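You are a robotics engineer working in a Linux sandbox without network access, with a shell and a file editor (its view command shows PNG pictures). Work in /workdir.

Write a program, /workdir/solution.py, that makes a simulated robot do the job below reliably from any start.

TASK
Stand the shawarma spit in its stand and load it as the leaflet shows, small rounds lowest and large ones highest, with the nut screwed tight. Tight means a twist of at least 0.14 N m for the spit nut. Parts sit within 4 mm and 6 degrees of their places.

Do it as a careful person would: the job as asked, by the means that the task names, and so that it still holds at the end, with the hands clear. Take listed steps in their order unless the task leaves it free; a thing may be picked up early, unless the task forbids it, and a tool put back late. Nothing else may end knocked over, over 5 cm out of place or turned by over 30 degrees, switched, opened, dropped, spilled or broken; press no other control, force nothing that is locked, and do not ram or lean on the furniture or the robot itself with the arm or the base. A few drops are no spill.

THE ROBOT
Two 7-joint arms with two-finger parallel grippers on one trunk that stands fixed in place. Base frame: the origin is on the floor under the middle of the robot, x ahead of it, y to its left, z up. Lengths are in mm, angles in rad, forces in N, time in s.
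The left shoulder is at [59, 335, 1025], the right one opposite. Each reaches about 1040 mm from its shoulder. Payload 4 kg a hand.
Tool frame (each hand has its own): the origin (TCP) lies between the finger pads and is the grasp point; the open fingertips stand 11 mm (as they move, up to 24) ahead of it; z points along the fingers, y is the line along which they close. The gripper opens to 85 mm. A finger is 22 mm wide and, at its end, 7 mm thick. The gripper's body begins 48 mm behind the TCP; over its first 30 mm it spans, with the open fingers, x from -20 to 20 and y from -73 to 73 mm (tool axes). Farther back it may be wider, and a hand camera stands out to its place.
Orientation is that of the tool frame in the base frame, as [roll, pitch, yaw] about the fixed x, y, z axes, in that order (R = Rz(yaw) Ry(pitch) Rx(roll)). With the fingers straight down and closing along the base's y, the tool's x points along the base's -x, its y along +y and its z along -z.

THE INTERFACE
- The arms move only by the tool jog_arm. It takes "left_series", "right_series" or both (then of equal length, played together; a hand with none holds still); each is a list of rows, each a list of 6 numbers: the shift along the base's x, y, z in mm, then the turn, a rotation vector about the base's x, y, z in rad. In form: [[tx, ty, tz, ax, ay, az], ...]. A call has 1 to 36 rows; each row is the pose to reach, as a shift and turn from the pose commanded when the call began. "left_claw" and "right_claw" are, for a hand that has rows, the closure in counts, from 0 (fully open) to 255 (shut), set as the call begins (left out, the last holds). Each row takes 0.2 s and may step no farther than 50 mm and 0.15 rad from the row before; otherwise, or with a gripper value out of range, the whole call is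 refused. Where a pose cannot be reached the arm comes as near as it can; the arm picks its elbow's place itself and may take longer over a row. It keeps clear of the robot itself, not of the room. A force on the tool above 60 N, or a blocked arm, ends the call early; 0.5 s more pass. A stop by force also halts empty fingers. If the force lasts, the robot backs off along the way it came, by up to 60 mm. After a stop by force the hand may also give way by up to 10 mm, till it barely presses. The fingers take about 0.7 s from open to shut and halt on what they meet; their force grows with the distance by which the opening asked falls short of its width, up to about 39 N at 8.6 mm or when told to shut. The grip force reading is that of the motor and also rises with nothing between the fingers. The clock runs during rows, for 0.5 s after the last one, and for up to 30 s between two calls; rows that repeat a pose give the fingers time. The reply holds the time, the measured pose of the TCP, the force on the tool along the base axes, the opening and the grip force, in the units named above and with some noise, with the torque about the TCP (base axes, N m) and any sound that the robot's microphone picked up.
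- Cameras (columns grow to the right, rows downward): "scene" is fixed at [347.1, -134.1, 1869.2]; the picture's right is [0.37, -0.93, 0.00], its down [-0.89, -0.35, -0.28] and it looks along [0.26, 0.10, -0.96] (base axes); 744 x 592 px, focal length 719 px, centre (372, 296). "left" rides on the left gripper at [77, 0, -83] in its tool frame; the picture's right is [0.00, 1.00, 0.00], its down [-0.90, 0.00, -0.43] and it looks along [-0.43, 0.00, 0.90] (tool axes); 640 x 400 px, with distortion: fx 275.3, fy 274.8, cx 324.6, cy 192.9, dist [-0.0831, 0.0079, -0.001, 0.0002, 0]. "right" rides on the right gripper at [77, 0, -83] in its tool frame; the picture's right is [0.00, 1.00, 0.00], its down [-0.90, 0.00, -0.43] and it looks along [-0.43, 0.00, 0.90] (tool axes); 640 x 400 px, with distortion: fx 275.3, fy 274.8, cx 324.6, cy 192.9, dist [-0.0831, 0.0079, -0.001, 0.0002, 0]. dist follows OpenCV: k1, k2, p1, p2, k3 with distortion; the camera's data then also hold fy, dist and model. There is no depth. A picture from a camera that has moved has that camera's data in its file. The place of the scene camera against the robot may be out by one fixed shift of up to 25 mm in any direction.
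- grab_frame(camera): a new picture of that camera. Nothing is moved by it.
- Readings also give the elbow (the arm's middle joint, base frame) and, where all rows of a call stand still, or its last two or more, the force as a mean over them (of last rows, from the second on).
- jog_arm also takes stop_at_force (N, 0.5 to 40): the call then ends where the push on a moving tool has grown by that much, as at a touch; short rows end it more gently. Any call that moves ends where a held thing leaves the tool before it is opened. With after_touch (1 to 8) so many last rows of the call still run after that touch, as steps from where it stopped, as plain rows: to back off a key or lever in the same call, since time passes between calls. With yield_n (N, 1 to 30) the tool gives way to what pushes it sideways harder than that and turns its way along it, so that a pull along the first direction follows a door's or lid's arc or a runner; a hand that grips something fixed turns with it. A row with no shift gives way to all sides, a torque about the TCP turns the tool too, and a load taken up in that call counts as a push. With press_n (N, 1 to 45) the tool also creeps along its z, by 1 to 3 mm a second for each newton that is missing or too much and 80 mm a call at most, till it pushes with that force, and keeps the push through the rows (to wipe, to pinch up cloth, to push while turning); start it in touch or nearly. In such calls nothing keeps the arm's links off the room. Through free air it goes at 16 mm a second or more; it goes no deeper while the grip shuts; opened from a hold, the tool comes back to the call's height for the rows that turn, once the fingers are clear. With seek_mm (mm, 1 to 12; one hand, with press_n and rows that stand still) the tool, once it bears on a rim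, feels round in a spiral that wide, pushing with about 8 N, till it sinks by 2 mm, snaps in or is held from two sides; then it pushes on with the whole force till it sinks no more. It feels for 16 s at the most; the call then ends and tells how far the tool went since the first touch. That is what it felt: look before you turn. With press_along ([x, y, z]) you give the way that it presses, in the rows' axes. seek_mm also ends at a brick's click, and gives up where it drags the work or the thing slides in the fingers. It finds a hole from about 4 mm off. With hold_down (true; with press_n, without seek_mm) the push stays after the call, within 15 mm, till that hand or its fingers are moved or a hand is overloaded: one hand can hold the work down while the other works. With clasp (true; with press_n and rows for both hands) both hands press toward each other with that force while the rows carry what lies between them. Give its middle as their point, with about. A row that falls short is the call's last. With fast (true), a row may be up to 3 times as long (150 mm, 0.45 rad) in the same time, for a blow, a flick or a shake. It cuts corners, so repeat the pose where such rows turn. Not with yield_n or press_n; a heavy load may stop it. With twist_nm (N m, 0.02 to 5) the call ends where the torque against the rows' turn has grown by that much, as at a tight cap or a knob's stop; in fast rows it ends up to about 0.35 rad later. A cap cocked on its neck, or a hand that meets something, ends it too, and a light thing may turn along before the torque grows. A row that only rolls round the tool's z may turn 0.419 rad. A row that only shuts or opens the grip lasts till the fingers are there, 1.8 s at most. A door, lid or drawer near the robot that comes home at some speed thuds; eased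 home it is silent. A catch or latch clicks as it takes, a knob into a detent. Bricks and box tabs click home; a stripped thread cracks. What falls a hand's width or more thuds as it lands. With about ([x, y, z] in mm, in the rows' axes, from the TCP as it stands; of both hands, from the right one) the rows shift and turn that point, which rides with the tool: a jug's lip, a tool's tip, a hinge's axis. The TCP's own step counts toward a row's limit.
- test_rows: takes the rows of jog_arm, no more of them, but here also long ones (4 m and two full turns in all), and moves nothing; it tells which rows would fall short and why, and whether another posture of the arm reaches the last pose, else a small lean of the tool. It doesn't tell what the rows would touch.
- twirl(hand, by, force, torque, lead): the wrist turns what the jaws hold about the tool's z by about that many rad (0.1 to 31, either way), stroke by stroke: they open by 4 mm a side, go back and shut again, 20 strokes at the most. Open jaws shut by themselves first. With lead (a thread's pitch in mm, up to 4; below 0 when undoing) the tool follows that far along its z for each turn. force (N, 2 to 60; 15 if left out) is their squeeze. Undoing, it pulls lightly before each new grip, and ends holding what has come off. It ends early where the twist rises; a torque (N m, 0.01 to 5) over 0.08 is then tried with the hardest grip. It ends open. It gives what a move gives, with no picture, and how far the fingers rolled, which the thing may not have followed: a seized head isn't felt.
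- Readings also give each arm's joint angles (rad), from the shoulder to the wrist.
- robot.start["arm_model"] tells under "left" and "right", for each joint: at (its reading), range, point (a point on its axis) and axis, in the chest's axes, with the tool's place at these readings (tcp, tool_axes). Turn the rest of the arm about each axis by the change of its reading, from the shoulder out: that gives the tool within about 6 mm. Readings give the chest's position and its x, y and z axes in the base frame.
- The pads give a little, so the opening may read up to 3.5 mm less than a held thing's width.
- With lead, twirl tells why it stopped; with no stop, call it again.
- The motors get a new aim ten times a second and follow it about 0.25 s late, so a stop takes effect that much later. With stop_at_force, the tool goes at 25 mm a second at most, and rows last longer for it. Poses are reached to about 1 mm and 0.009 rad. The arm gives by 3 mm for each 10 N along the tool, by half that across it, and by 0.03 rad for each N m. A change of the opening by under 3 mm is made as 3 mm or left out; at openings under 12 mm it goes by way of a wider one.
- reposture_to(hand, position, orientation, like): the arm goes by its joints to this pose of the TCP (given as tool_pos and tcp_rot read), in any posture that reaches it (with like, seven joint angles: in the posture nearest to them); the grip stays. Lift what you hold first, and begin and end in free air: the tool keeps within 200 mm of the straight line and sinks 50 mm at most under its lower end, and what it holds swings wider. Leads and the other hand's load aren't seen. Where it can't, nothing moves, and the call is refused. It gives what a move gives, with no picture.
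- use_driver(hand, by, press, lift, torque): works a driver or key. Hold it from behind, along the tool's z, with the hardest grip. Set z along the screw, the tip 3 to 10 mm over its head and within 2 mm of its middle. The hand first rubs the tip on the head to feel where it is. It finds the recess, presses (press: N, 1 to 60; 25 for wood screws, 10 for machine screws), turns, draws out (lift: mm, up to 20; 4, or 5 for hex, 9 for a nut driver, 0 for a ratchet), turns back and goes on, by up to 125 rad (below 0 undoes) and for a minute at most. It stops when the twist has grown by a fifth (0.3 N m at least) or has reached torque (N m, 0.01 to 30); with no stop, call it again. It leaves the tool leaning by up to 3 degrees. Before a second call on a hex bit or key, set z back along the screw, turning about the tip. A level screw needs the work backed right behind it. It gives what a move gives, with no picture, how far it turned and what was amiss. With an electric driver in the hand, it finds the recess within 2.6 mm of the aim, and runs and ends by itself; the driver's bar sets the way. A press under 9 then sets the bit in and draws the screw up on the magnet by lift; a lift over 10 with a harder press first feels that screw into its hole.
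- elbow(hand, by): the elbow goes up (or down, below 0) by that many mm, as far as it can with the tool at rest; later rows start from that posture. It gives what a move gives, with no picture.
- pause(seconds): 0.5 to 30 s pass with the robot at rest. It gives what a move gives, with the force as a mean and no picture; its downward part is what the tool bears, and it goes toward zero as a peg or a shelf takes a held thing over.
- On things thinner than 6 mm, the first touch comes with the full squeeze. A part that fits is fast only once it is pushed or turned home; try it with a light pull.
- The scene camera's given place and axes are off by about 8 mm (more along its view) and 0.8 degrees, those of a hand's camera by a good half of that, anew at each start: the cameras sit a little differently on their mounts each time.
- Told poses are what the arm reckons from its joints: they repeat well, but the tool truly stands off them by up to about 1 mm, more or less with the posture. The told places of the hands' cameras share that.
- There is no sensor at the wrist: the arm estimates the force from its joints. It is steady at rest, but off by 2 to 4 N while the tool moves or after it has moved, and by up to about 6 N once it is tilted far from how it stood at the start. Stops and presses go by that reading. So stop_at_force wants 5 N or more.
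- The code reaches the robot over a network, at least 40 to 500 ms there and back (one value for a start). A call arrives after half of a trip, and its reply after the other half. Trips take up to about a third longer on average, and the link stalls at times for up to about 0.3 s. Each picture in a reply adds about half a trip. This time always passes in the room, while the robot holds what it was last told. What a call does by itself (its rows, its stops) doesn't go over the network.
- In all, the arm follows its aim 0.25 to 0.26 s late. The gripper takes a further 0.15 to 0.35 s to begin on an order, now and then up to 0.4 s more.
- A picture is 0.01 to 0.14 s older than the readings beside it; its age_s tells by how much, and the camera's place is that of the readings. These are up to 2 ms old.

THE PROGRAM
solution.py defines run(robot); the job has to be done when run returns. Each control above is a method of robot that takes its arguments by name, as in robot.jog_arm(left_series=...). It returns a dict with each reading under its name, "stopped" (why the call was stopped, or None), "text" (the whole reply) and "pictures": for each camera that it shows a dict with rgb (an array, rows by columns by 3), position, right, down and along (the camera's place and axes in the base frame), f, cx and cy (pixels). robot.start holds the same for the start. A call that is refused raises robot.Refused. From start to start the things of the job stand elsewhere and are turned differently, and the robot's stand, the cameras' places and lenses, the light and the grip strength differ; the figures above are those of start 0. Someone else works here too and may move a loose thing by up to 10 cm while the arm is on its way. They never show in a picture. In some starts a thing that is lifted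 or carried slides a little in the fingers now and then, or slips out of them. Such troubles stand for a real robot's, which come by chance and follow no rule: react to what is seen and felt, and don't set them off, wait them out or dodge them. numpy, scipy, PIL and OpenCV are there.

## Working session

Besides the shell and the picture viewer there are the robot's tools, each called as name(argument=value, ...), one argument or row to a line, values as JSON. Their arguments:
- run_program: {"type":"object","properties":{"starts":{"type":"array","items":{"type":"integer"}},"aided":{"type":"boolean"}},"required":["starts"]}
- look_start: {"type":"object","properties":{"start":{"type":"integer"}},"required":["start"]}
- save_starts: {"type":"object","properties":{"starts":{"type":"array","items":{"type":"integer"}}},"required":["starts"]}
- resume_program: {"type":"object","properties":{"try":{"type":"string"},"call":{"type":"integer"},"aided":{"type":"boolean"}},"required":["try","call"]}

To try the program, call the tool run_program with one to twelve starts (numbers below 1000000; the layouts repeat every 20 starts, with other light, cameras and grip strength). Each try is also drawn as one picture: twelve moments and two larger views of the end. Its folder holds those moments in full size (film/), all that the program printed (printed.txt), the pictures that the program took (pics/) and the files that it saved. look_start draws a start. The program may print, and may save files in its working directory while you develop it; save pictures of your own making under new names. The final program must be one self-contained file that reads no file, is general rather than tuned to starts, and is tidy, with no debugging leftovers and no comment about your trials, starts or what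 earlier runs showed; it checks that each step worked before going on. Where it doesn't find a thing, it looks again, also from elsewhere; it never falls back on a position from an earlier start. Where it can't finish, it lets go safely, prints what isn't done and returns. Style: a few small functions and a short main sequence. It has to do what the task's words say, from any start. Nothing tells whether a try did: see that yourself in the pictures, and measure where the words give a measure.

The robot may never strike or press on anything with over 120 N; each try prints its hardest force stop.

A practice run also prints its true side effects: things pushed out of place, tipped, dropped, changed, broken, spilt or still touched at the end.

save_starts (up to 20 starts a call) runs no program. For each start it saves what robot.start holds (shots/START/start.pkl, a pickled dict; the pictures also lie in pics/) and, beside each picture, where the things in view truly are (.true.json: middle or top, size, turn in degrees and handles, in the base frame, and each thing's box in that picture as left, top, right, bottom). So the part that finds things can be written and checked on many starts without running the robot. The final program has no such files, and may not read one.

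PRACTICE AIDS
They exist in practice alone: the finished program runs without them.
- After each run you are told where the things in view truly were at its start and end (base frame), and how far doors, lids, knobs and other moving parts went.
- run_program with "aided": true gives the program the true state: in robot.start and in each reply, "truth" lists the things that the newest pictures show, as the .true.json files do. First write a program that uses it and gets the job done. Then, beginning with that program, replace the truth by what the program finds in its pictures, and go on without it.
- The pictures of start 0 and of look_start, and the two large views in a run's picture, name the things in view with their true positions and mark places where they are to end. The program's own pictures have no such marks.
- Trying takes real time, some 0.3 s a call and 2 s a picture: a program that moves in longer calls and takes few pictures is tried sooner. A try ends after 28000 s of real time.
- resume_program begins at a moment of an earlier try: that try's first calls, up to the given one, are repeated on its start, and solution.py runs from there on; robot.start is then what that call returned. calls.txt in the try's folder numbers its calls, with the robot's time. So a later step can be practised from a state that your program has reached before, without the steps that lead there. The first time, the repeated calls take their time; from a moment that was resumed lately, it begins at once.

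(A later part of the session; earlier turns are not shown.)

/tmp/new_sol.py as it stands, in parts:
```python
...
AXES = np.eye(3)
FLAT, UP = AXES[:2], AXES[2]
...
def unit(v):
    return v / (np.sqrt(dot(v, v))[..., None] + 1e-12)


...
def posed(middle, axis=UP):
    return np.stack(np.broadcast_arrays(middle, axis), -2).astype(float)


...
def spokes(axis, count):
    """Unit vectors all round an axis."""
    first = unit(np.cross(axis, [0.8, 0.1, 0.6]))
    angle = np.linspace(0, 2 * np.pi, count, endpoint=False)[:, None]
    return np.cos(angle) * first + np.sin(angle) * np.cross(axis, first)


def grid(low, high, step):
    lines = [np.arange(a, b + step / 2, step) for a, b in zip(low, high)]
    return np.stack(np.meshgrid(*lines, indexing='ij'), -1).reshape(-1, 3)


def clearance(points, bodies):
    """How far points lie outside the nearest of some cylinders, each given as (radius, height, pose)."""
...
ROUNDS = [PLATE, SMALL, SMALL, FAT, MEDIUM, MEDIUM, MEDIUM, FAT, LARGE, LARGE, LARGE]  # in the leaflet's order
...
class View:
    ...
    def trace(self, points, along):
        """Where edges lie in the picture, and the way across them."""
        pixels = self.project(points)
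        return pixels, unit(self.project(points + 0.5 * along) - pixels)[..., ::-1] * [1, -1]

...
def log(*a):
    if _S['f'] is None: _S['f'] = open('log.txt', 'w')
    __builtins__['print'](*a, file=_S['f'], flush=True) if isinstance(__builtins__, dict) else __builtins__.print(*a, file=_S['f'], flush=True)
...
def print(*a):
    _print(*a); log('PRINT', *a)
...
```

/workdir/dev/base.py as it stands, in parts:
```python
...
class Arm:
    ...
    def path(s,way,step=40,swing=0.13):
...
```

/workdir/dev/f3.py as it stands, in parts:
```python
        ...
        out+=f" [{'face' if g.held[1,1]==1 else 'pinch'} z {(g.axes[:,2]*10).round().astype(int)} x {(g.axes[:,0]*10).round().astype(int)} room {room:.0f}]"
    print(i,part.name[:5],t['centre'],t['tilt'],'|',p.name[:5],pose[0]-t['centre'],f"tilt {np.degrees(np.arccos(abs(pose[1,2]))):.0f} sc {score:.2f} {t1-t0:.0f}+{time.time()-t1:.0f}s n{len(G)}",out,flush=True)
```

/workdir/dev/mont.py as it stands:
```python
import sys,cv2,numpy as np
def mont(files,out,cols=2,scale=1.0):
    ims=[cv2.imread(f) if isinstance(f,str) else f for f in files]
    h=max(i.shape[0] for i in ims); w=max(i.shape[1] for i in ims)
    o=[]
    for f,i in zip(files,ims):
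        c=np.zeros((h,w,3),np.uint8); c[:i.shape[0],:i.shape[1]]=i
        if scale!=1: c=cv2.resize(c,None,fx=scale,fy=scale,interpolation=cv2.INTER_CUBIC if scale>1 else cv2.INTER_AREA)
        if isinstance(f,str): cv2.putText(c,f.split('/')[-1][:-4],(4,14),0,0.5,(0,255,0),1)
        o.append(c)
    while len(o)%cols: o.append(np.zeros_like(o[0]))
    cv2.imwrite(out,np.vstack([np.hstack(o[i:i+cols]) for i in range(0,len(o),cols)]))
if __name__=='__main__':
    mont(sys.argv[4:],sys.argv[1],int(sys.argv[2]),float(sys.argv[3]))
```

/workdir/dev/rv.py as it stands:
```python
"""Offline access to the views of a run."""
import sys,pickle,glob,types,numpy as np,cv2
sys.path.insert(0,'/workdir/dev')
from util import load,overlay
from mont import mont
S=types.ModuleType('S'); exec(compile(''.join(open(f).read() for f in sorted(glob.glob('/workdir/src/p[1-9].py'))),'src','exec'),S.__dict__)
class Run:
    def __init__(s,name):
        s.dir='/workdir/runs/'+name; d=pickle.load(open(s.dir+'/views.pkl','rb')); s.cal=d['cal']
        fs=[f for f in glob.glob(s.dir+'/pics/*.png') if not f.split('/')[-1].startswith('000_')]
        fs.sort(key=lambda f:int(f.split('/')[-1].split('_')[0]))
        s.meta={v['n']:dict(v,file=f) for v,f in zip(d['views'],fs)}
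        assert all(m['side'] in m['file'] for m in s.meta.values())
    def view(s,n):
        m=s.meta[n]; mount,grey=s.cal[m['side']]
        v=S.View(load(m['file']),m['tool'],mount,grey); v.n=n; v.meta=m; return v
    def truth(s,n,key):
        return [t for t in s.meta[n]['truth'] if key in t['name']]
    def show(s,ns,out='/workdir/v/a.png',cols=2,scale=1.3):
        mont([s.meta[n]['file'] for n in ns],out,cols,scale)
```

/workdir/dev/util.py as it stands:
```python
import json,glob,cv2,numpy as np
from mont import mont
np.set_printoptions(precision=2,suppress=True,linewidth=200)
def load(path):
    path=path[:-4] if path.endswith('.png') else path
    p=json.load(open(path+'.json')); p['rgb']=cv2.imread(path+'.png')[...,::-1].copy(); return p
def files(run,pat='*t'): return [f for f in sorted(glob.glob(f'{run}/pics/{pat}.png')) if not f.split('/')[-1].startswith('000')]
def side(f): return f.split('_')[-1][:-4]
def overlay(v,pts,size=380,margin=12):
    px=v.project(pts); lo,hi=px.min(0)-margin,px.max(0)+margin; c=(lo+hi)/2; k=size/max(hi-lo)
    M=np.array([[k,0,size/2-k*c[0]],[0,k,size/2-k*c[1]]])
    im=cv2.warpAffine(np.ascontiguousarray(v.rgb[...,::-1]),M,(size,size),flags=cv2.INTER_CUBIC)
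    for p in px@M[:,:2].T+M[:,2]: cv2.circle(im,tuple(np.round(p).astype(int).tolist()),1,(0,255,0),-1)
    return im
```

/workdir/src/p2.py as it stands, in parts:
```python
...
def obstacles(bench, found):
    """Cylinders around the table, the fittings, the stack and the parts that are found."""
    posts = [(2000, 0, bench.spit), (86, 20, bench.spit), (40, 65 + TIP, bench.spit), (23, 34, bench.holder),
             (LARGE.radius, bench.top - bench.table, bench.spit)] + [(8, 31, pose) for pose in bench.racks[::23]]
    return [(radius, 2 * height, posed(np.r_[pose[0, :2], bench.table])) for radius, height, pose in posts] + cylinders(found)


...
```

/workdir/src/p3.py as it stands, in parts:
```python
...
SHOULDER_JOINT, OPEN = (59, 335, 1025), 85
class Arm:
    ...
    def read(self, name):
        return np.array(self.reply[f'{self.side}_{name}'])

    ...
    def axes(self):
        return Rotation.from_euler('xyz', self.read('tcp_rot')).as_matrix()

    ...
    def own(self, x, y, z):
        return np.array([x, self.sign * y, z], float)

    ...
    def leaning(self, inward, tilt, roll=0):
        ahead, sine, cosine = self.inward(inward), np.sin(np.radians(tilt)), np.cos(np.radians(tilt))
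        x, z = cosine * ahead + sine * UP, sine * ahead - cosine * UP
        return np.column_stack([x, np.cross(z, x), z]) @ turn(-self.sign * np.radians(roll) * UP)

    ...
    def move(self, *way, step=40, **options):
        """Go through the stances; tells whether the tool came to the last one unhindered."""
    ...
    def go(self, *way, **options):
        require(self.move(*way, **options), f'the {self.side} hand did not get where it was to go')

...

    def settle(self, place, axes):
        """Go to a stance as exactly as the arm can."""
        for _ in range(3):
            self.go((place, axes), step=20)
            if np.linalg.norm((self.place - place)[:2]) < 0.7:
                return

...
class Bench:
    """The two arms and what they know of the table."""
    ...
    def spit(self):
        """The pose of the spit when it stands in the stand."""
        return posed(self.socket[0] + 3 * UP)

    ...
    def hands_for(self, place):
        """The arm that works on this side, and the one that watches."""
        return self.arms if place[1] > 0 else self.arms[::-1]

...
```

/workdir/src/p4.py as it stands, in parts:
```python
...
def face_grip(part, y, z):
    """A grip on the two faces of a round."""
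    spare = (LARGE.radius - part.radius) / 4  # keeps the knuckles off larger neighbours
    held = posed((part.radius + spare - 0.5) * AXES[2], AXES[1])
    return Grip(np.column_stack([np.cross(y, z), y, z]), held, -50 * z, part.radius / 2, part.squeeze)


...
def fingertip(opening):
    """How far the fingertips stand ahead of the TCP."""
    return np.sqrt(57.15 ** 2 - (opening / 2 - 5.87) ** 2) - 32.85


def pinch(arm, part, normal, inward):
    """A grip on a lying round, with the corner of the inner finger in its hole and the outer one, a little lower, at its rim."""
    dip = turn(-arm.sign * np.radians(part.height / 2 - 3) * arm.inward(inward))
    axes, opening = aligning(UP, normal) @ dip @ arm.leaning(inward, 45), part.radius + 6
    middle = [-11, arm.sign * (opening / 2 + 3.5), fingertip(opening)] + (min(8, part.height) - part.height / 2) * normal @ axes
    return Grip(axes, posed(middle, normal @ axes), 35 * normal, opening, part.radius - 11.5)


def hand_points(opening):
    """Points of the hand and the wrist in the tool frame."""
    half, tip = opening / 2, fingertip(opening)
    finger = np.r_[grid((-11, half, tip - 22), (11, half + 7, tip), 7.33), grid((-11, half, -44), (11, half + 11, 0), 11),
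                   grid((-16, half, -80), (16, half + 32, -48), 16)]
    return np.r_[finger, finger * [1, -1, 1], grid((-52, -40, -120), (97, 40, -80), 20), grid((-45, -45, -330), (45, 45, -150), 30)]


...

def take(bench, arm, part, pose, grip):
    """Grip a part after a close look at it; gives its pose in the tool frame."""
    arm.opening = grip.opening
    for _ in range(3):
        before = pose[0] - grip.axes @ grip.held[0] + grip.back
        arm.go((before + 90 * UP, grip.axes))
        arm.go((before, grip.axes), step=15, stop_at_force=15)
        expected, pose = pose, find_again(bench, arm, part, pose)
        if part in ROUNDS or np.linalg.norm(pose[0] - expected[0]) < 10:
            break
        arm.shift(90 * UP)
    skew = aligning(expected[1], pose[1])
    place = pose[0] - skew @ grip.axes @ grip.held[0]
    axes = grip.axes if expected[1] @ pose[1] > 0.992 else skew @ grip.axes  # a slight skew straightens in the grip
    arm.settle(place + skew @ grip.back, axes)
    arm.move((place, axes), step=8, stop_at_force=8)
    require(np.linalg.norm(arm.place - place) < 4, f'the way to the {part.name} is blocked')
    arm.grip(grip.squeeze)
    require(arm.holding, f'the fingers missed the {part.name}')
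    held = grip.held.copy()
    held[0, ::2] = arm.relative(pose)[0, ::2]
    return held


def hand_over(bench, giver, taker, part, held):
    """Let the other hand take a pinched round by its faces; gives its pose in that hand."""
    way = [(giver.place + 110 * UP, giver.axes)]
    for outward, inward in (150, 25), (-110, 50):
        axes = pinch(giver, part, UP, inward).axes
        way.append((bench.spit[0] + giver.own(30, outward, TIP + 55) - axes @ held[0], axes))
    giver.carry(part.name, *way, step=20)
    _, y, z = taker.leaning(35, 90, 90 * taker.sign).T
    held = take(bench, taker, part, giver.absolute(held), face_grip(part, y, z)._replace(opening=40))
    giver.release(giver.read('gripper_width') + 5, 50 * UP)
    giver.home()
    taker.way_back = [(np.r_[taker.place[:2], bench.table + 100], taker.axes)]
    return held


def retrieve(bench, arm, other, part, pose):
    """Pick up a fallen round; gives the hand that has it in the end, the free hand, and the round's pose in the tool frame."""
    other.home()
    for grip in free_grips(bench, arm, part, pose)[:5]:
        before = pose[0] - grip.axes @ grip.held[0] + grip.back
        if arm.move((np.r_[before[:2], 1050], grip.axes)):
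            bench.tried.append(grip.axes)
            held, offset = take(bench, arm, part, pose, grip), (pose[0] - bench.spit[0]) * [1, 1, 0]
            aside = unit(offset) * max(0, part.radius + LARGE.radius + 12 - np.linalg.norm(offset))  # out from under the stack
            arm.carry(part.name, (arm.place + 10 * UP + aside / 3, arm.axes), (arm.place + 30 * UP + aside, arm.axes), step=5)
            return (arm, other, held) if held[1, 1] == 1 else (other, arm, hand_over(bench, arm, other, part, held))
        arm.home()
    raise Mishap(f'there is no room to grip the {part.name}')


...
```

```bash
cd /workdir; c(){ sed -E 's/ q \[[^]]*\]//; s/ +/ /g' | cut -c1-${1:-165}; }; echo 115; grep -v -E 'survey|found|find_parts|reposture|home|on_stack|find_fallen:496' runs/034_start115/log.txt | awk '/take:/{s=1} s' | awk '/PRINT/&&p==$0{next} {p=$0; print}' | c | head -60
```

```text
115
 60 147.1 jog take:873 r [ 674.5 -194.1 914.8] F [ 1. 0. -2.] w 20.3 0.0 
 61 151.4 jog take:874 r [ 673.6 -195.4 825.2] F [ 1. 0. -3.] w 20.3 0.1 
 see find_again:519 foot plate [ 758.3 -194.1 785.9] [-0.02 1. -0.01] score 0.35 [62, 63] 0.4s true [760.0, -194.0, 787.0] tilt 90 err [-1.7 -0.1 -1.1]
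 64 153.7 jog take:882 r [ 671.3 -195.6 825.8] F [ 2. 0. -2.] w 20.3 0.1 
 65 156.5 jog take:883 r [ 716. -195.6 804.7] F [ 1. 0. -2.] w 20.3 0.0 
 66 157.9 jog take:885 r [ 716. -195.4 804.7] F [ 1. 1. -3.] w 6.0 31.3 
 67 159.7 jog bring:930 r [ 715.8 -195.7 854.8] F [ 1. 1. -3.] w 6.0 31.3 
 68 161.7 jog bring:937 r [ 716.3 -195. 1041.1] F [ 0. -0. -2.] w 6.0 31.3 
 69 163.6 jog bring:937 r [ 685.9 -189.7 1034.8] F [ 2. 1. -2.] w 0.0 22.9 STOP stopped in row 6 (right hand): the held thing left the tool; the commanded pose is no
PRINT the foot plate slipped out of the fingers
 70 165.0 jog put_back:650 r [ 685.9 -189.9 1034.7] F [ 1. 2. -2.] w 12.0 0.1 
 71 166.6 jog put_back:650 r [ 641.9 -194.4 1042.9] F [ 1. 0. -3.] w 12.0 0.0 
 see find_fallen:497 foot plate [653.1 99.3 783.9] [-0.5 0.7 -0.51] score 0.34 [76, 78] 0.2s true [837.0, -194.0, 753.0] tilt 15 err [-183.9 293.3 30.9]
 see find_fallen:497 foot plate [ 837.8 -195.5 757.1] [ 0.3 -0.01 0.95] score 0.41 [93, 95] 0.3s true [837.0, -194.0, 753.0] tilt 15 err [ 0.8 -1.5 4.1]
 108 268.0 jog retrieve:912 r [ 846.9 -222.4 1049.6] F [ 1. 0. -1.] w 85.3 0.0 
 109 270.5 jog take:873 r [ 847.6 -224.1 902.4] F [-0. 1. -2.] w 47.3 0.1 
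 110 274.9 jog take:874 r [ 847.7 -222.4 816.7] F [ 1. -0. 6.] w 47.3 0.1 
 see find_again:514 foot plate [ 838.5 -195. 757.1] [ 0.3 -0.01 0.95] score 0.67 [111] 0.1s true [837.0, -194.0, 753.0] tilt 15 err [ 1.5 -1. 4.1]
 112 276.4 jog take:882 r [ 848. -221.6 816.6] F [ 3. -0. 10.] w 47.3 0.1 
 113 277.4 jog take:882 r [ 847.9 -222.4 815.1] F [ 3. 0. 13.] w 47.3 0.0 
 114 278.9 jog take:883 r [ 849.1 -221.8 817.1] F [ 0. -2. 4.] w 47.3 0.0 STOP stopped in row 3 (right hand): the force on the tool changed by as much as was asked; 
PRINT the way to the foot plate is blocked
 see find_fallen:497 foot plate [678.3 39.3 806.2] [-0.96 -0.2 0.19] score 0.11 [118, 120] 0.3s true [837.0, -194.0, 753.0] tilt 15 err [-158.7 233.3 53.2]
 see find_fallen:497 foot plate [ 837.8 -195.5 756.4] [0.29 0. 0.96] score 0.39 [135, 137] 0.3s true [837.0, -194.0, 753.0] tilt 15 err [ 0.8 -1.5 3.4]
 152 389.4 jog retrieve:912 r [ 854. -223. 1050.8] F [ 2. 0. -1.] w 85.3 0.0 right hand out of reach, approached as far as the arm can: row 8 (row 8: the arm is stre
 153 392.1 jog take:873 r [ 861.5 -222.2 898.9] F [ 2. -0. -1.] w 47.3 0.0 
 154 397.3 jog take:874 r [ 861. -221.9 805.6] F [ 1. -0. -2.] w 47.3 0.1 
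 see find_again:514 foot plate [ 838.9 -194.9 756.4] [0.29 0. 0.96] score 0.75 [155] 0.1s true [837.0, -194.0, 753.0] tilt 15 err [ 1.9 -0.9 3.4]
 156 399.1 jog take:882 r [ 861.9 -222.3 806.8] F [ 3. 1. -2.] w 47.3 0.1 
 157 401.4 jog take:883 r [ 854.5 -221.9 783.9] F [ 3. 1. -1.] w 47.3 0.1 STOP stopped in row 5 (right hand): the force on the tool changed by as much as was asked; 
PRINT the way to the foot plate is blocked
 see find_fallen:497 foot plate [548.7 591.6 804.8] [ 0. -0.78 -0.63] score 0.64 [162, 164] 0.3s true [837.0, -194.0, 753.0] tilt 15 err [-288.3 785.6 51.8]
 see find_fallen:497 foot plate [ 838.3 -195. 755.9] [0.29 0. 0.96] score 0.40 [179, 181] 0.3s true [837.0, -194.0, 753.0] tilt 15 err [ 1.3 -1. 2.9]
 194 508.7 jog retrieve:912 r [ 747.5 -178.5 1050. ] F [ 1. 1. -4.] w 85.3 0.1 
 195 510.6 jog take:873 r [ 748.8 -177.2 873.3] F [ 2. 1. -4.] w 20.0 0.0 
 196 514.9 jog take:874 r [ 748.2 -176.3 790.6] F [-2. 1. 9.] w 18.7 0.1 
 see find_again:519 foot plate [ 848.1 -197.1 752.3] [0.38 0.06 0.92] score 0.20 [197, 198] 0.3s true [837.0, -194.0, 753.0] tilt 15 err [11.1 -3.1 -0.7]
 199 517.1 jog take:882 r [ 754.2 -176.4 790.6] F [-22. 2. 23.] w 19.5 0.0 
 200 518.1 jog take:882 r [ 757.9 -176.5 791.7] F [-25. 1. 28.] w 19.2 0.1 
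 201 519.0 jog take:882 r [ 758.1 -177.5 793. ] F [-29. 2. 33.] w 19.2 0.1 
 202 520.2 jog take:883 r [ 760.3 -177.4 791.7] F [-0. 0. 1.] w 20.0 0.0 STOP stopped in row 2 (right hand): the force on the tool passed its limit at 71 N (the read
PRINT the way to the foot plate is blocked
 see find_fallen:497 foot plate [685.9 98.9 796.9] [-0.03 -0.92 0.39] score 0.43 [206, 208] 0.3s true [837.0, -194.0, 753.0] tilt 15 err [-151.1 292.9 43.9]
 see find_fallen:497 foot plate [ 838. -195.5 757. ] [-0.29 -0.01 -0.96] score 0.40 [223, 225] 0.4s true [837.0, -194.0, 753.0] tilt 15 err [ 1. -1.5 4. ]
 238 627.1 jog retrieve:912 r [ 827.4 -217.2 1050.9] F [-0. -2. -2.] w 85.3 0.2 right hand out of reach, approached as far as the arm can: row 9 (row 9: joint 4 at i
 239 629.8 jog take:873 r [ 833.7 -214.2 906.9] F [ 0. 1. -2.] w 47.3 0.0 
 240 634.4 jog take:874 r [ 836.4 -214.9 827.2] F [ 3. 0. -1.] w 47.3 0.2 STOP stopped in row 7 (right hand): the force on the tool changed by as much as was asked; 
PRINT the right hand did not get where it was to go
 see find_fallen:497 foot plate [691.6 33.2 818.9] [ 1. -0.03 0.01] score 0.09 [245, 247] 0.4s true [837.0, -194.0, 753.0] tilt 15 err [-145.4 227.2 65.9]
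 see find_fallen:497 foot plate [ 838. -195.2 756.4] [0.3 0.01 0.95] score 0.41 [262, 264] 0.3s true [837.0, -194.0, 753.0] tilt 15 err [ 1. -1.2 3.4]
PRINT giving up - not done: foot plate, small round, small round, fat round, medium round, medium round, medium round, fat round, large round, large round, large rou
```

```bash
cd /workdir; c(){ sed -E 's/ q \[[^]]*\]//; s/ +/ /g' | cut -c1-${1:-165}; }; echo 114; grep -B5 -E 'PRINT the (foot plate sl|top collar)' runs/034_start114/log.txt | awk '/PRINT/&&p==$0{next} {p=$0; print}' | c | head -34; echo 113; grep -B4 'PRINT the spit nut' runs/034_start113/log.txt | c
```

```text
114
 67 143.6 jog take:882 r [ 672. -194. 824.4] F [-0. -1. 0.] w 20.0 0.0 
 68 146.2 jog take:883 r [ 718.3 -194.7 804.7] F [-1. -2. 2.] w 20.0 0.0 
 69 147.5 jog take:885 r [ 718. -194.6 804.6] F [-0. -1. 2.] w 6.0 37.7 
 70 149.1 jog bring:930 r [ 718.2 -195.2 854.8] F [ 1. -1. -1.] w 6.0 37.2 
 71 151.3 jog bring:937 r [ 718. -194.5 1041. ] F [ 0. -2. -0.] w 0.0 29.1 STOP stopped in row 6 (right hand): the held thing left the tool; the commanded pose is no
PRINT the foot plate slipped out of the fingers
--
 606 1043.6 jog take:883 r [ 633.5 -210.8 763. ] F [ 2. -2. -1.] w 51.2 0.1 
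 607 1045.3 jog take:885 r [ 634.1 -211.2 764.7] F [ 3. -2. 1.] w 35.6 37.9 
 608 1046.9 jog bring:930 r [ 633.9 -210.6 814. ] F [ 1. -1. -3.] w 35.6 37.7 
 609 1048.5 jog bring:937 r [ 633.3 -211.2 883.4] F [ 2. -1. -1.] w 35.6 37.8 
 610 1049.8 jog bring:937 r [ 623.4 -169.7 983.1] F [ 2. -1. -1.] w 0.0 28.6 STOP stopped in row 4 (right hand): the held thing left the tool; the commanded pose is 
PRINT the top collar slipped out of the fingers
--
 654 1134.9 jog take:882 r [ 619.1 -169.9 823.2] F [ 3. 0. -1.] w 51.2 0.2 
 655 1137.8 jog take:883 r [ 618.4 -170.2 763. ] F [ 2. -1. 2.] w 51.2 0.1 
 656 1139.9 jog take:885 r [ 618.9 -169.8 764.9] F [ 1. -1. 3.] w 35.1 38.0 
 657 1141.5 jog bring:930 r [ 618.2 -170.1 813.3] F [ 3. -2. -2.] w 35.1 37.8 
 658 1142.8 jog bring:937 r [ 618.4 -170.4 858.2] F [ 1. -0. -3.] w 0.0 30.8 STOP stopped in row 3 (right hand): the held thing left the tool; the commanded pose is 
PRINT the top collar slipped out of the fingers
--
 see find_again:514 top collar [ 670.1 -239.8 744.5] [0. 0. 1.] score 0.80 [702] 0.1s true [672.0, -240.0, 746.0] tilt 180 err [-1.9 0.2 -1.5]
 703 1227.4 jog take:882 r [ 664.5 -243.3 823.1] F [ 2. -1. -0.] w 51.2 0.0 
 704 1230.3 jog take:883 r [ 663.7 -243.4 763.2] F [ 2. -1. 2.] w 51.2 0.1 
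 705 1232.2 jog take:885 r [ 663.9 -243.3 764.8] F [ 2. -2. 3.] w 35.1 37.7 
 706 1233.7 jog bring:930 r [ 663.8 -243. 813.8] F [ 2. -1. -1.] w 0.0 28.1 STOP stopped in row 5 (right hand): the held thing left the tool; the commanded pose is n
PRINT the top collar slipped out of the fingers
113
 501 990.2 jog thread:953 l [ 685.3 3.4 1031.5] F [-2. -1. 2.] w 27.1 24.3 STOP stopped in row 8 (left hand): the force on the tool changed by as much as was asked; 
 502 992.1 jog thread:956 l [ 685.6 3.8 1039.4] F [-2. -1. -2.] w 27.1 23.9 
 503 993.8 jog thread:958 l [ 659.8 45.6 1045.3] F [-2. 1. -1.] w 27.1 23.6 
 see find_held:532 spit nut [ 663.7 43.7 1025.2] [ 0.01 -0. 1. ] score 0.18 [504] 0.1s true [665.0, 39.0, 1029.0] tilt 11 err [-1.3 4.7 -3.8]
PRINT the spit nut is not to be seen
```

```bash
cd /workdir; cat > /tmp/a.py <<'E'
import sys; sys.path.insert(0,'dev')
from rv import *
R=Run('034_start115'); R.show([111,155,197,198],scale=1.0)
E
python3 /tmp/a.py; grep -h -E 'bring.*left the tool|thread.*left the tool|hand_over.*left the tool' runs/0[123]*/log.txt | awk '{print $4,$5,$6,$7,$8,$9}' | sed 's/F.*//' | column -c 200; grep -h -c 'bring:.*' runs/0[123]*/log.txt | awk '{s+=$1} END{print s/4, "lifts"}'
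```

```text
413.75 liftsbash: column: command not found
```

View /workdir/v/a.png

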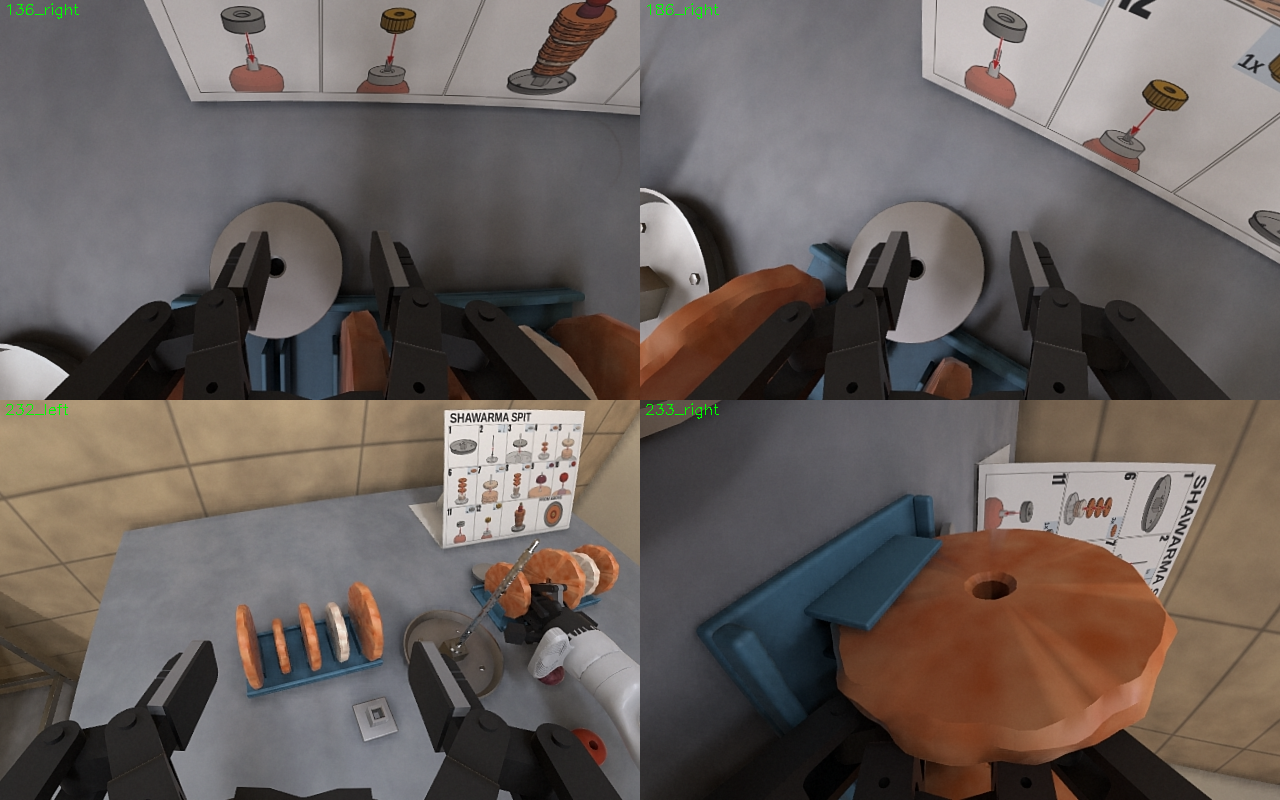

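```bash
cd /workdir; python3 - <<'E'
def sub(p,pairs):
    s=open(p).read()
    for a,b in pairs:
        assert s.count(a)==1,(p,a,s.count(a)); s=s.replace(a,b)
    open(p,'w').write(s)
s=open('src/p4.py').read()
old=s[s.index('def hand_points'):s.index('def take(')]
new='''def room_for(grip, pose, bodies):
    """How much room the hand and the wrist have on their way to a grip; the fingers may nudge things by 4 mm."""
    half, tip = grip.opening / 2, fingertip(grip.opening)
    finger = np.r_[grid((-11, half, tip - 22), (11, half + 7, tip), 7.33), grid((-11, half, -44), (11, half + 11, 0), 11)]
    points = np.r_[finger, finger * [1, -1, 1], grid((-16, -half - 30, -72), (16, half + 30, -50), 11),
                   grid((-50, -39, -120), (95, 39, -80), 13), grid((-45, -45, -330), (45, 45, -150), 30)]
    way = np.array([0 * UP, grip.back / 2, grip.back, grip.back + 30 * UP, grip.back + 90 * UP])
    return (clearance(pose[0] + way[:, None] + (points - grip.held[0]) @ grip.axes.T, bodies) + 4 * (points[:, 2] > -45)).min()


def free_grips(bench, arm, part, pose):
    """The grips on a fallen round that leave room for the hand, the most promising first."""
    normal, bodies, rated = pose[1] * np.copysign(1, pose[1, 2]), obstacles(bench, bench.found), []
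    faces = [(face_grip(part, y, z), 2) for z in spokes(normal, 36) for y in (normal, -normal) if z[2] > -0.72]
    pinches = [(pinch(arm, part, normal, inward, tilt), -abs(tilt - 45) / 5) for inward in range(-60, 100, 10) for tilt in (31, 38, 45, 55)]
    for grip, bonus in faces + pinches:
        wrist = pose[0] - grip.axes @ (grip.held[0] + 310 * AXES[2])
        strain = Rotation.from_matrix(grip.axes.T @ arm.leaning(15, 50)).magnitude()
        if strain < 1.6 and 270 < np.linalg.norm(wrist - arm.own(*SHOULDER_JOINT)) < 705:
            room = room_for(grip, pose, bodies)
            failures = sum(np.trace(grip.axes.T @ axes) > 2.8 for axes in bench.tried)  # of grips much like this one
            rated += [(min(room, 8) + bonus - 3 * strain - 6 * failures, grip)] * int(room > -2)
    return [grip for _, grip in sorted(rated, key=lambda each: -each[0])]


'''
sub('src/p4.py',[(old,new),
("def pinch(arm, part, normal, inward):","def pinch(arm, part, normal, inward, tilt):"),
("arm.leaning(inward, 45), part.radius + 6","arm.leaning(inward, tilt), part.radius + 6"),
("axes = pinch(giver, part, UP, inward).axes","axes = pinch(giver, part, UP, inward, np.degrees(np.arccos(abs(held[1, 2])))).axes"),
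("arm.settle(place + skew @ grip.back, axes)","arm.settle(place + skew @ grip.back, axes, stop_at_force=15)"),
("if arm.move((np.r_[before[:2], 1050], grip.axes)):","if arm.move((before + max(90, 260 - abs(before[1] - bench.spit[0, 1])) * UP, grip.axes)):"),
])
sub('src/p3.py',[("def settle(self, place, axes):","def settle(self, place, axes, **options):"),("self.go((place, axes), step=20)","self.go((place, axes), step=20, **options)")])
E
cat > dev/g1.py <<'E'
# planner on the logged fallen cases
import sys,re,time,glob; sys.path.insert(0,'dev')
from rv import *
np.set_printoptions(precision=0,suppress=True,linewidth=200)
class Rob: start={}
P={p.name:p for p in S.ROUNDS+S.TOPS}
vec=lambda t:np.array(t.split(),float)
racks=np.concatenate([S.posed(np.c_[np.tile(np.linspace(730,790,11),(130,1)).T.ravel(),np.tile(np.linspace(a,b,130),11),np.full(1430,746)],[0,1,0]) for a,b in ((120,360),(-406,-120))])
for d in sorted(glob.glob('runs/'+sys.argv[1])):
    F=[];n=0;last=None;seen=[];L=open(d+'/log.txt').read().split('\n')
    for i,l in enumerate(L):
        m=re.match(r'\s+found (.*?) \[(.*?)\] \[(.*?)\]',l)
        if m:
            if last!=i-1: F=[]
            F.append((P[m[1]],S.posed(vec(m[2]),vec(m[3])))); last=i
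        if l.startswith('LOADED'): n=int(l.split()[1])+1
        m=re.match(r'FALLEN (.*?) \[(.*?)\] \[(.*?)\] true',l)
        if m and not l.rstrip().endswith('rack'):
            part,pose=P[m[1]],S.posed(vec(m[2]),S.unit(vec(m[3])))
            if np.linalg.norm(pose[0,:2]-[690,0])<45 or any(np.linalg.norm(pose[0]-s)<9 for s in seen): continue
            seen.append(pose[0])
            b=S.Bench(Rob()); b.table=740; b.socket=S.posed([690,0,774]); b.holder=S.posed([625,170,744]); b.racks=racks; b.loaded=S.ROUNDS[:n]
            b.found=[f for f in F if np.linalg.norm(f[1][0]-pose[0])>32]
            arm=b.hands_for(pose[0])[0]; t=time.time(); G=S.free_grips(b,arm,part,pose)
            res=next(x for x in L[i:]+['PRINT end'] if x.startswith(('PRINT','LOADED')))
            og=next((x for x in L[i:i+3] if x.startswith('GRIP')),'GRIP none').split()[1]
            g=G[0] if G else None
            print(d[5:].replace('_start','/'),part.name[:5],pose[0],f'{np.degrees(np.arccos(abs(pose[1,2]))):.0f}',og,'OK' if res.startswith('LOADED') else '--',len(G),
              f"{'face' if g.held[1,1]==1 else 'pinch%.0f'%np.degrees(np.arccos(abs(g.held[1,2])))} {g.axes[:,2]*10} room {S.room_for(g,pose,S.obstacles(b,b.found)):.0f}" if g else '')
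E
time python3 dev/g1.py '03[123]*' | sed -E 's/ +/ /g'
```

```text
031/5 small [ 753. -384. 818.] 79 face -- 26 face [ 7. -2. -7.] room 19
031/5 small [768. 295. 786.] 63 face OK 7 face [ 9. 2. -4.] room 11
031/5 mediu [ 642. -112. 760.] 18 pinch OK 47 pinch38 [ 5. 6. -6.] room 9
031/5 mediu [805. -85. 758.] 9 pinch OK 24 pinch45 [ 7. 1. -7.] room 11
031/5 large [ 804. -189. 773.] 23 pinch OK 26 pinch45 [ 4. 2. -9.] room 9
031/5 large [819. 108. 764.] 15 pinch -- 19 pinch45 [ 5. -0. -8.] room 20
031/5 large [831. 114. 762.] 15 pinch OK 17 pinch45 [ 5. -1. -9.] room 23
031/6 small [751. 266. 804.] 56 face OK 9 face [10. 1. -2.] room 4
031/6 fat r [ 762. -319. 779.] 4 pinch OK 12 pinch45 [ 6. -4. -7.] room 3
031/6 mediu [ 749. -364. 779.] 3 pinch OK 60 pinch45 [ 7. 2. -7.] room 11
031/6 large [ 839. -229. 764.] 13 pinch OK 29 pinch45 [ 5. 2. -8.] room 19
031/6 large [751. 110. 775.] 5 pinch OK 39 pinch45 [ 7. -1. -7.] room 7
032/10 mediu [781. 272. 777.] 3 pinch OK 8 pinch31 [ 4. 4. -8.] room 5
032/10 mediu [ 840. -513. 747.] 2 pinch OK 40 pinch45 [ 7. 3. -7.] room 8
032/10 mediu [ 748. -188. 791.] 22 pinch OK 13 pinch31 [ 1. 2. -10.] room 11
032/10 large [ 818. -272. 767.] 18 pinch OK 34 pinch45 [ 4. 2. -9.] room 18
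032/10 large [830. 168. 766.] 16 pinch OK 21 pinch45 [ 5. -2. -9.] room 20
032/11 fat r [ 829. -312. 764.] 18 pinch -- 1 pinch45 [ 4. -3. -9.] room -1
032/4 fat r [ 698. -301. 768.] 21 pinch -- 56 pinch45 [ 9. 2. -4.] room 10
032/4 fat r [ 848. -114. 759.] 9 pinch -- 2 pinch31 [ 4. 1. -9.] room -1
032/7 fat r [ 742. -336. 787.] 71 face OK 8 face [ 8. -1. -5.] room 19
032/7 mediu [745. -62. 767.] 3 pinch -- 13 pinch38 [ 2. 6. -8.] room 9
032/8 mediu [745. 209. 800.] 77 face -- 4 face [ 8. 1. -6.] room 22
032/8 fat r [768. 192. 797.] 85 face -- 4 face [ 7. 1. -7.] room 12
032/8 fat r [870. 248. 745.] 4 pinch OK 8 pinch38 [ 6. 3. -7.] room 5
032/8 large [757. 139. 776.] 3 pinch OK 49 pinch45 [ 5. -5. -7.] room 8
032/9 large [773. 224. 778.] 2 pinch -- 21 pinch45 [ 5. 5. -7.] room 9
032/9 large [768. 232. 777.] 2 none -- 19 pinch45 [ 5. 5. -7.] room 9
033/11 small [ 771. -281. 789.] 28 face -- 1 face [10. -3. -1.] room 3
033/12 foot [ 782. -214. 799.] 83 none -- 8 face [ 7. 1. -7.] room 5
033/12 foot [ 697. -229. 786.] 45 none -- 21 face [ 7. 3. -6.] room 34
033/13 small [ 761. -297. 790.] 63 face OK 8 face [ 8. -3. -5.] room 9
033/13 fat r [ 744. -340. 796.] 63 face -- 11 face [ 8. -3. -5.] room 26
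033/13 mediu [589. 104. 751.] 1 pinch OK 47 pinch45 [ 7. 1. -7.] room 9
033/13 mediu [ 756. -508. 750.] 2 pinch OK 50 pinch45 [ 7. 1. -7.] room 11
033/13 mediu [725. -82. 767.] 7 pinch -- 21 pinch31 [ 0. 6. -8.] room 8
033/13 mediu [762. -83. 764.] 11 pinch -- 9 pinch45 [ 6. 4. -7.] room -1
033/4 small [782. 266. 802.] 58 face -- 1 face [10. 1. -1.] room -2
033/4 small [853. 284. 756.] 9 none -- 0 
033/7 small [758. 290. 791.] 35 face -- 26 face [ 9. -3. -2.] room 7
033/7 mediu [870. 71. 748.] 3 pinch -- 0 
033/9 small [ 768. -306. 804.] 56 face OK 9 pinch55 [ 4. -1. -9.] room 8
033/9 small [670. 287. 755.] 12 pinch OK 55 pinch45 [ 8. -2. -5.] room 15
033/9 mediu [497. 323. 747.] 2 pinch OK 52 pinch45 [ 6. -3. -7.] room 4
033/9 fat r [758. 266. 777.] 4 pinch OK 21 pinch45 [ 6. 4. -7.] room 9
033/9 large [ 688. -301. 767.] 16 pinch OK 63 pinch45 [ 8. 3. -5.] room 9
033/9 large [806. 62. 759.] 11 pinch OK 21 pinch45 [ 6. -3. -8.] room 5
033/9 large [974. 375. 803.] 89 face -- 4 face [ 7. 0. -7.] room 85
033/9 large [960. 371. 837.] 85 face -- 5 face [ 7. 2. -7.] room 110
real	0m42.375s
user	0m41.781s
sys	0m0.103s
```

```bash
cd /workdir; ls; ls dev src; wc -l src/*; cat dev/mk.sh; cat dev/n12.py
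```

```text
__pycache__
dev
pics
runs
shots
solution.py
src
src_bak_ctx_0712
src_old1
start0
v
dev:
base.py
cal.pkl
cal0.pkl
cal1.pkl
cal2.pkl
cal3.pkl
cam.py
e1.py
e10.py
e11.py
e2.py
e3.py
e4.py
e5.py
e6.py
e7.py
e8.py
e9.py
f1.py
f2.py
f3.py
f4.py
f5.py
f6.py
f7.py
f8.py
f9.py
fallen1.pkl
fallen2.pkl
fallen3.pkl
fallen_data.py
ff0.pkl
ff1.pkl
g1.py
kin.py
mk.sh
mont.py
mounts.pkl
moves.py
n1.py
n10.py
n11.py
n12.py
n2.py
n3.py
n4.py
n5.py
n6.py
n7.py
n8.py
n9.py
old.py
rv.py
shots.py
slides.py
t1.png
t1.py
t10.py
t11.py
t12.py
t13.py
t14.py
t15.py
t16.py
t17.py
t18.py
t19.py
t2.py
t20.py
t21.py
t22.py
t23.py
t3.py
t4.py
t5.py
t6.py
t7.py
t8.py
t9.py
util.py
vis.py

src:
dbg.py
p1.py
p2.py
p3.py
p4.py
   68 src/dbg.py
  369 src/p1.py
  178 src/p2.py
  203 src/p3.py
  335 src/p4.py
 1153 total
#!/bin/bash
cd /workdir
if [ "$1" = final ]; then cat src/p[1-9].py > solution.py; else cat src/p[1-9].py src/dbg.py $2 > solution.py; fi
python3 -m py_compile solution.py && python3 -m pyflakes solution.py 2>/dev/null; wc -l solution.py

_bring0, _retrieve0, _free0, _with0, _load0 = bring, retrieve, free_grips, with_fallen, load
_D = dict(rng=None, done=set())
def _tr(part, near):
    T = sorted([t for t in _S['truth'] if part.name.split()[0] in t['name']], key=lambda t: np.linalg.norm(np.array(t['centre']) - near))
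    return (T[0]['centre'], T[0]['tilt']) if T else None
def bring(bench, arm, part, held):
    rng, k = _D['rng'], len(bench.loaded)
    if k in _D['done'] or rng.uniform() > (0.6 if k else 0.2):
        _D['done'].add(k); return _bring0(bench, arm, part, held)
    _D['done'].add(k)
    h = rng.uniform(60, 190)
    arm.carry(part.name, (arm.place + 50 * UP, arm.axes), step=12)
    arm.carry(part.name, (arm.place + (h - 50) * UP, arm.axes), step=35)
    off = np.array([rng.uniform(-25, 15), rng.uniform(-22, 22), 0]) * (h > 110) + [0, rng.uniform(-6, 6), 0]
    arm.carry(part.name, (arm.place + off, turn(np.radians([rng.uniform(-14, 14), 0, rng.uniform(-10, 10)])) @ arm.axes), step=35)
    arm.way_back = []
    arm.grip(part.height + 8); arm.shift(0 * UP); arm.shift(30 * UP)
    raise Mishap(f'DROP {k} {part.name} {h:.0f}')
def with_fallen(bench, parts, found):
    r = _with0(bench, parts, found)
    log('FALLEN', r[0][0].name, r[0][1][0].round(1), r[0][1][1], 'true', _tr(r[0][0], r[0][1][0]), 'rack' if in_rack(bench, r[0][1]) else '')
    return r
def free_grips(bench, arm, part, pose):
    G = _free0(bench, arm, part, pose)
    for g in G[:1]:
        room = clearance(pose[0] - g.axes @ g.held[0] + hand_points(g.opening) @ g.axes.T, obstacles(bench, bench.found)).min()
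        log('GRIP', 'face' if g.held[1, 1] == 1 else 'pinch', g.axes[:, 2], g.axes[:, 0], f'room {room:.0f} of {len(G)}')
    return G
def load(bench, part):
    _load0(bench, part); log('LOADED', len(bench.loaded), part.name)
def _run0(robot):
    bench, parts = Bench(robot), ROUNDS + TOPS
    _D['rng'] = np.random.default_rng(int(robot.start['pictures']['left']['rgb'].sum()))
    try:
        bench.get_bearings()
        bench.found = find_parts(bench, parts)
        persist(bench, parts, stand_spit)
        while parts[0] in ROUNDS:
            persist(bench, parts, load, parts[0], done=lambda: on_stack(bench, parts[0], bench.views))
            bench.loaded.append(parts.pop(0))
    except (Mishap, robot.Refused) as mishap:
        print(mishap, '- not done:', len(parts))
    bench.clear_hands()
```

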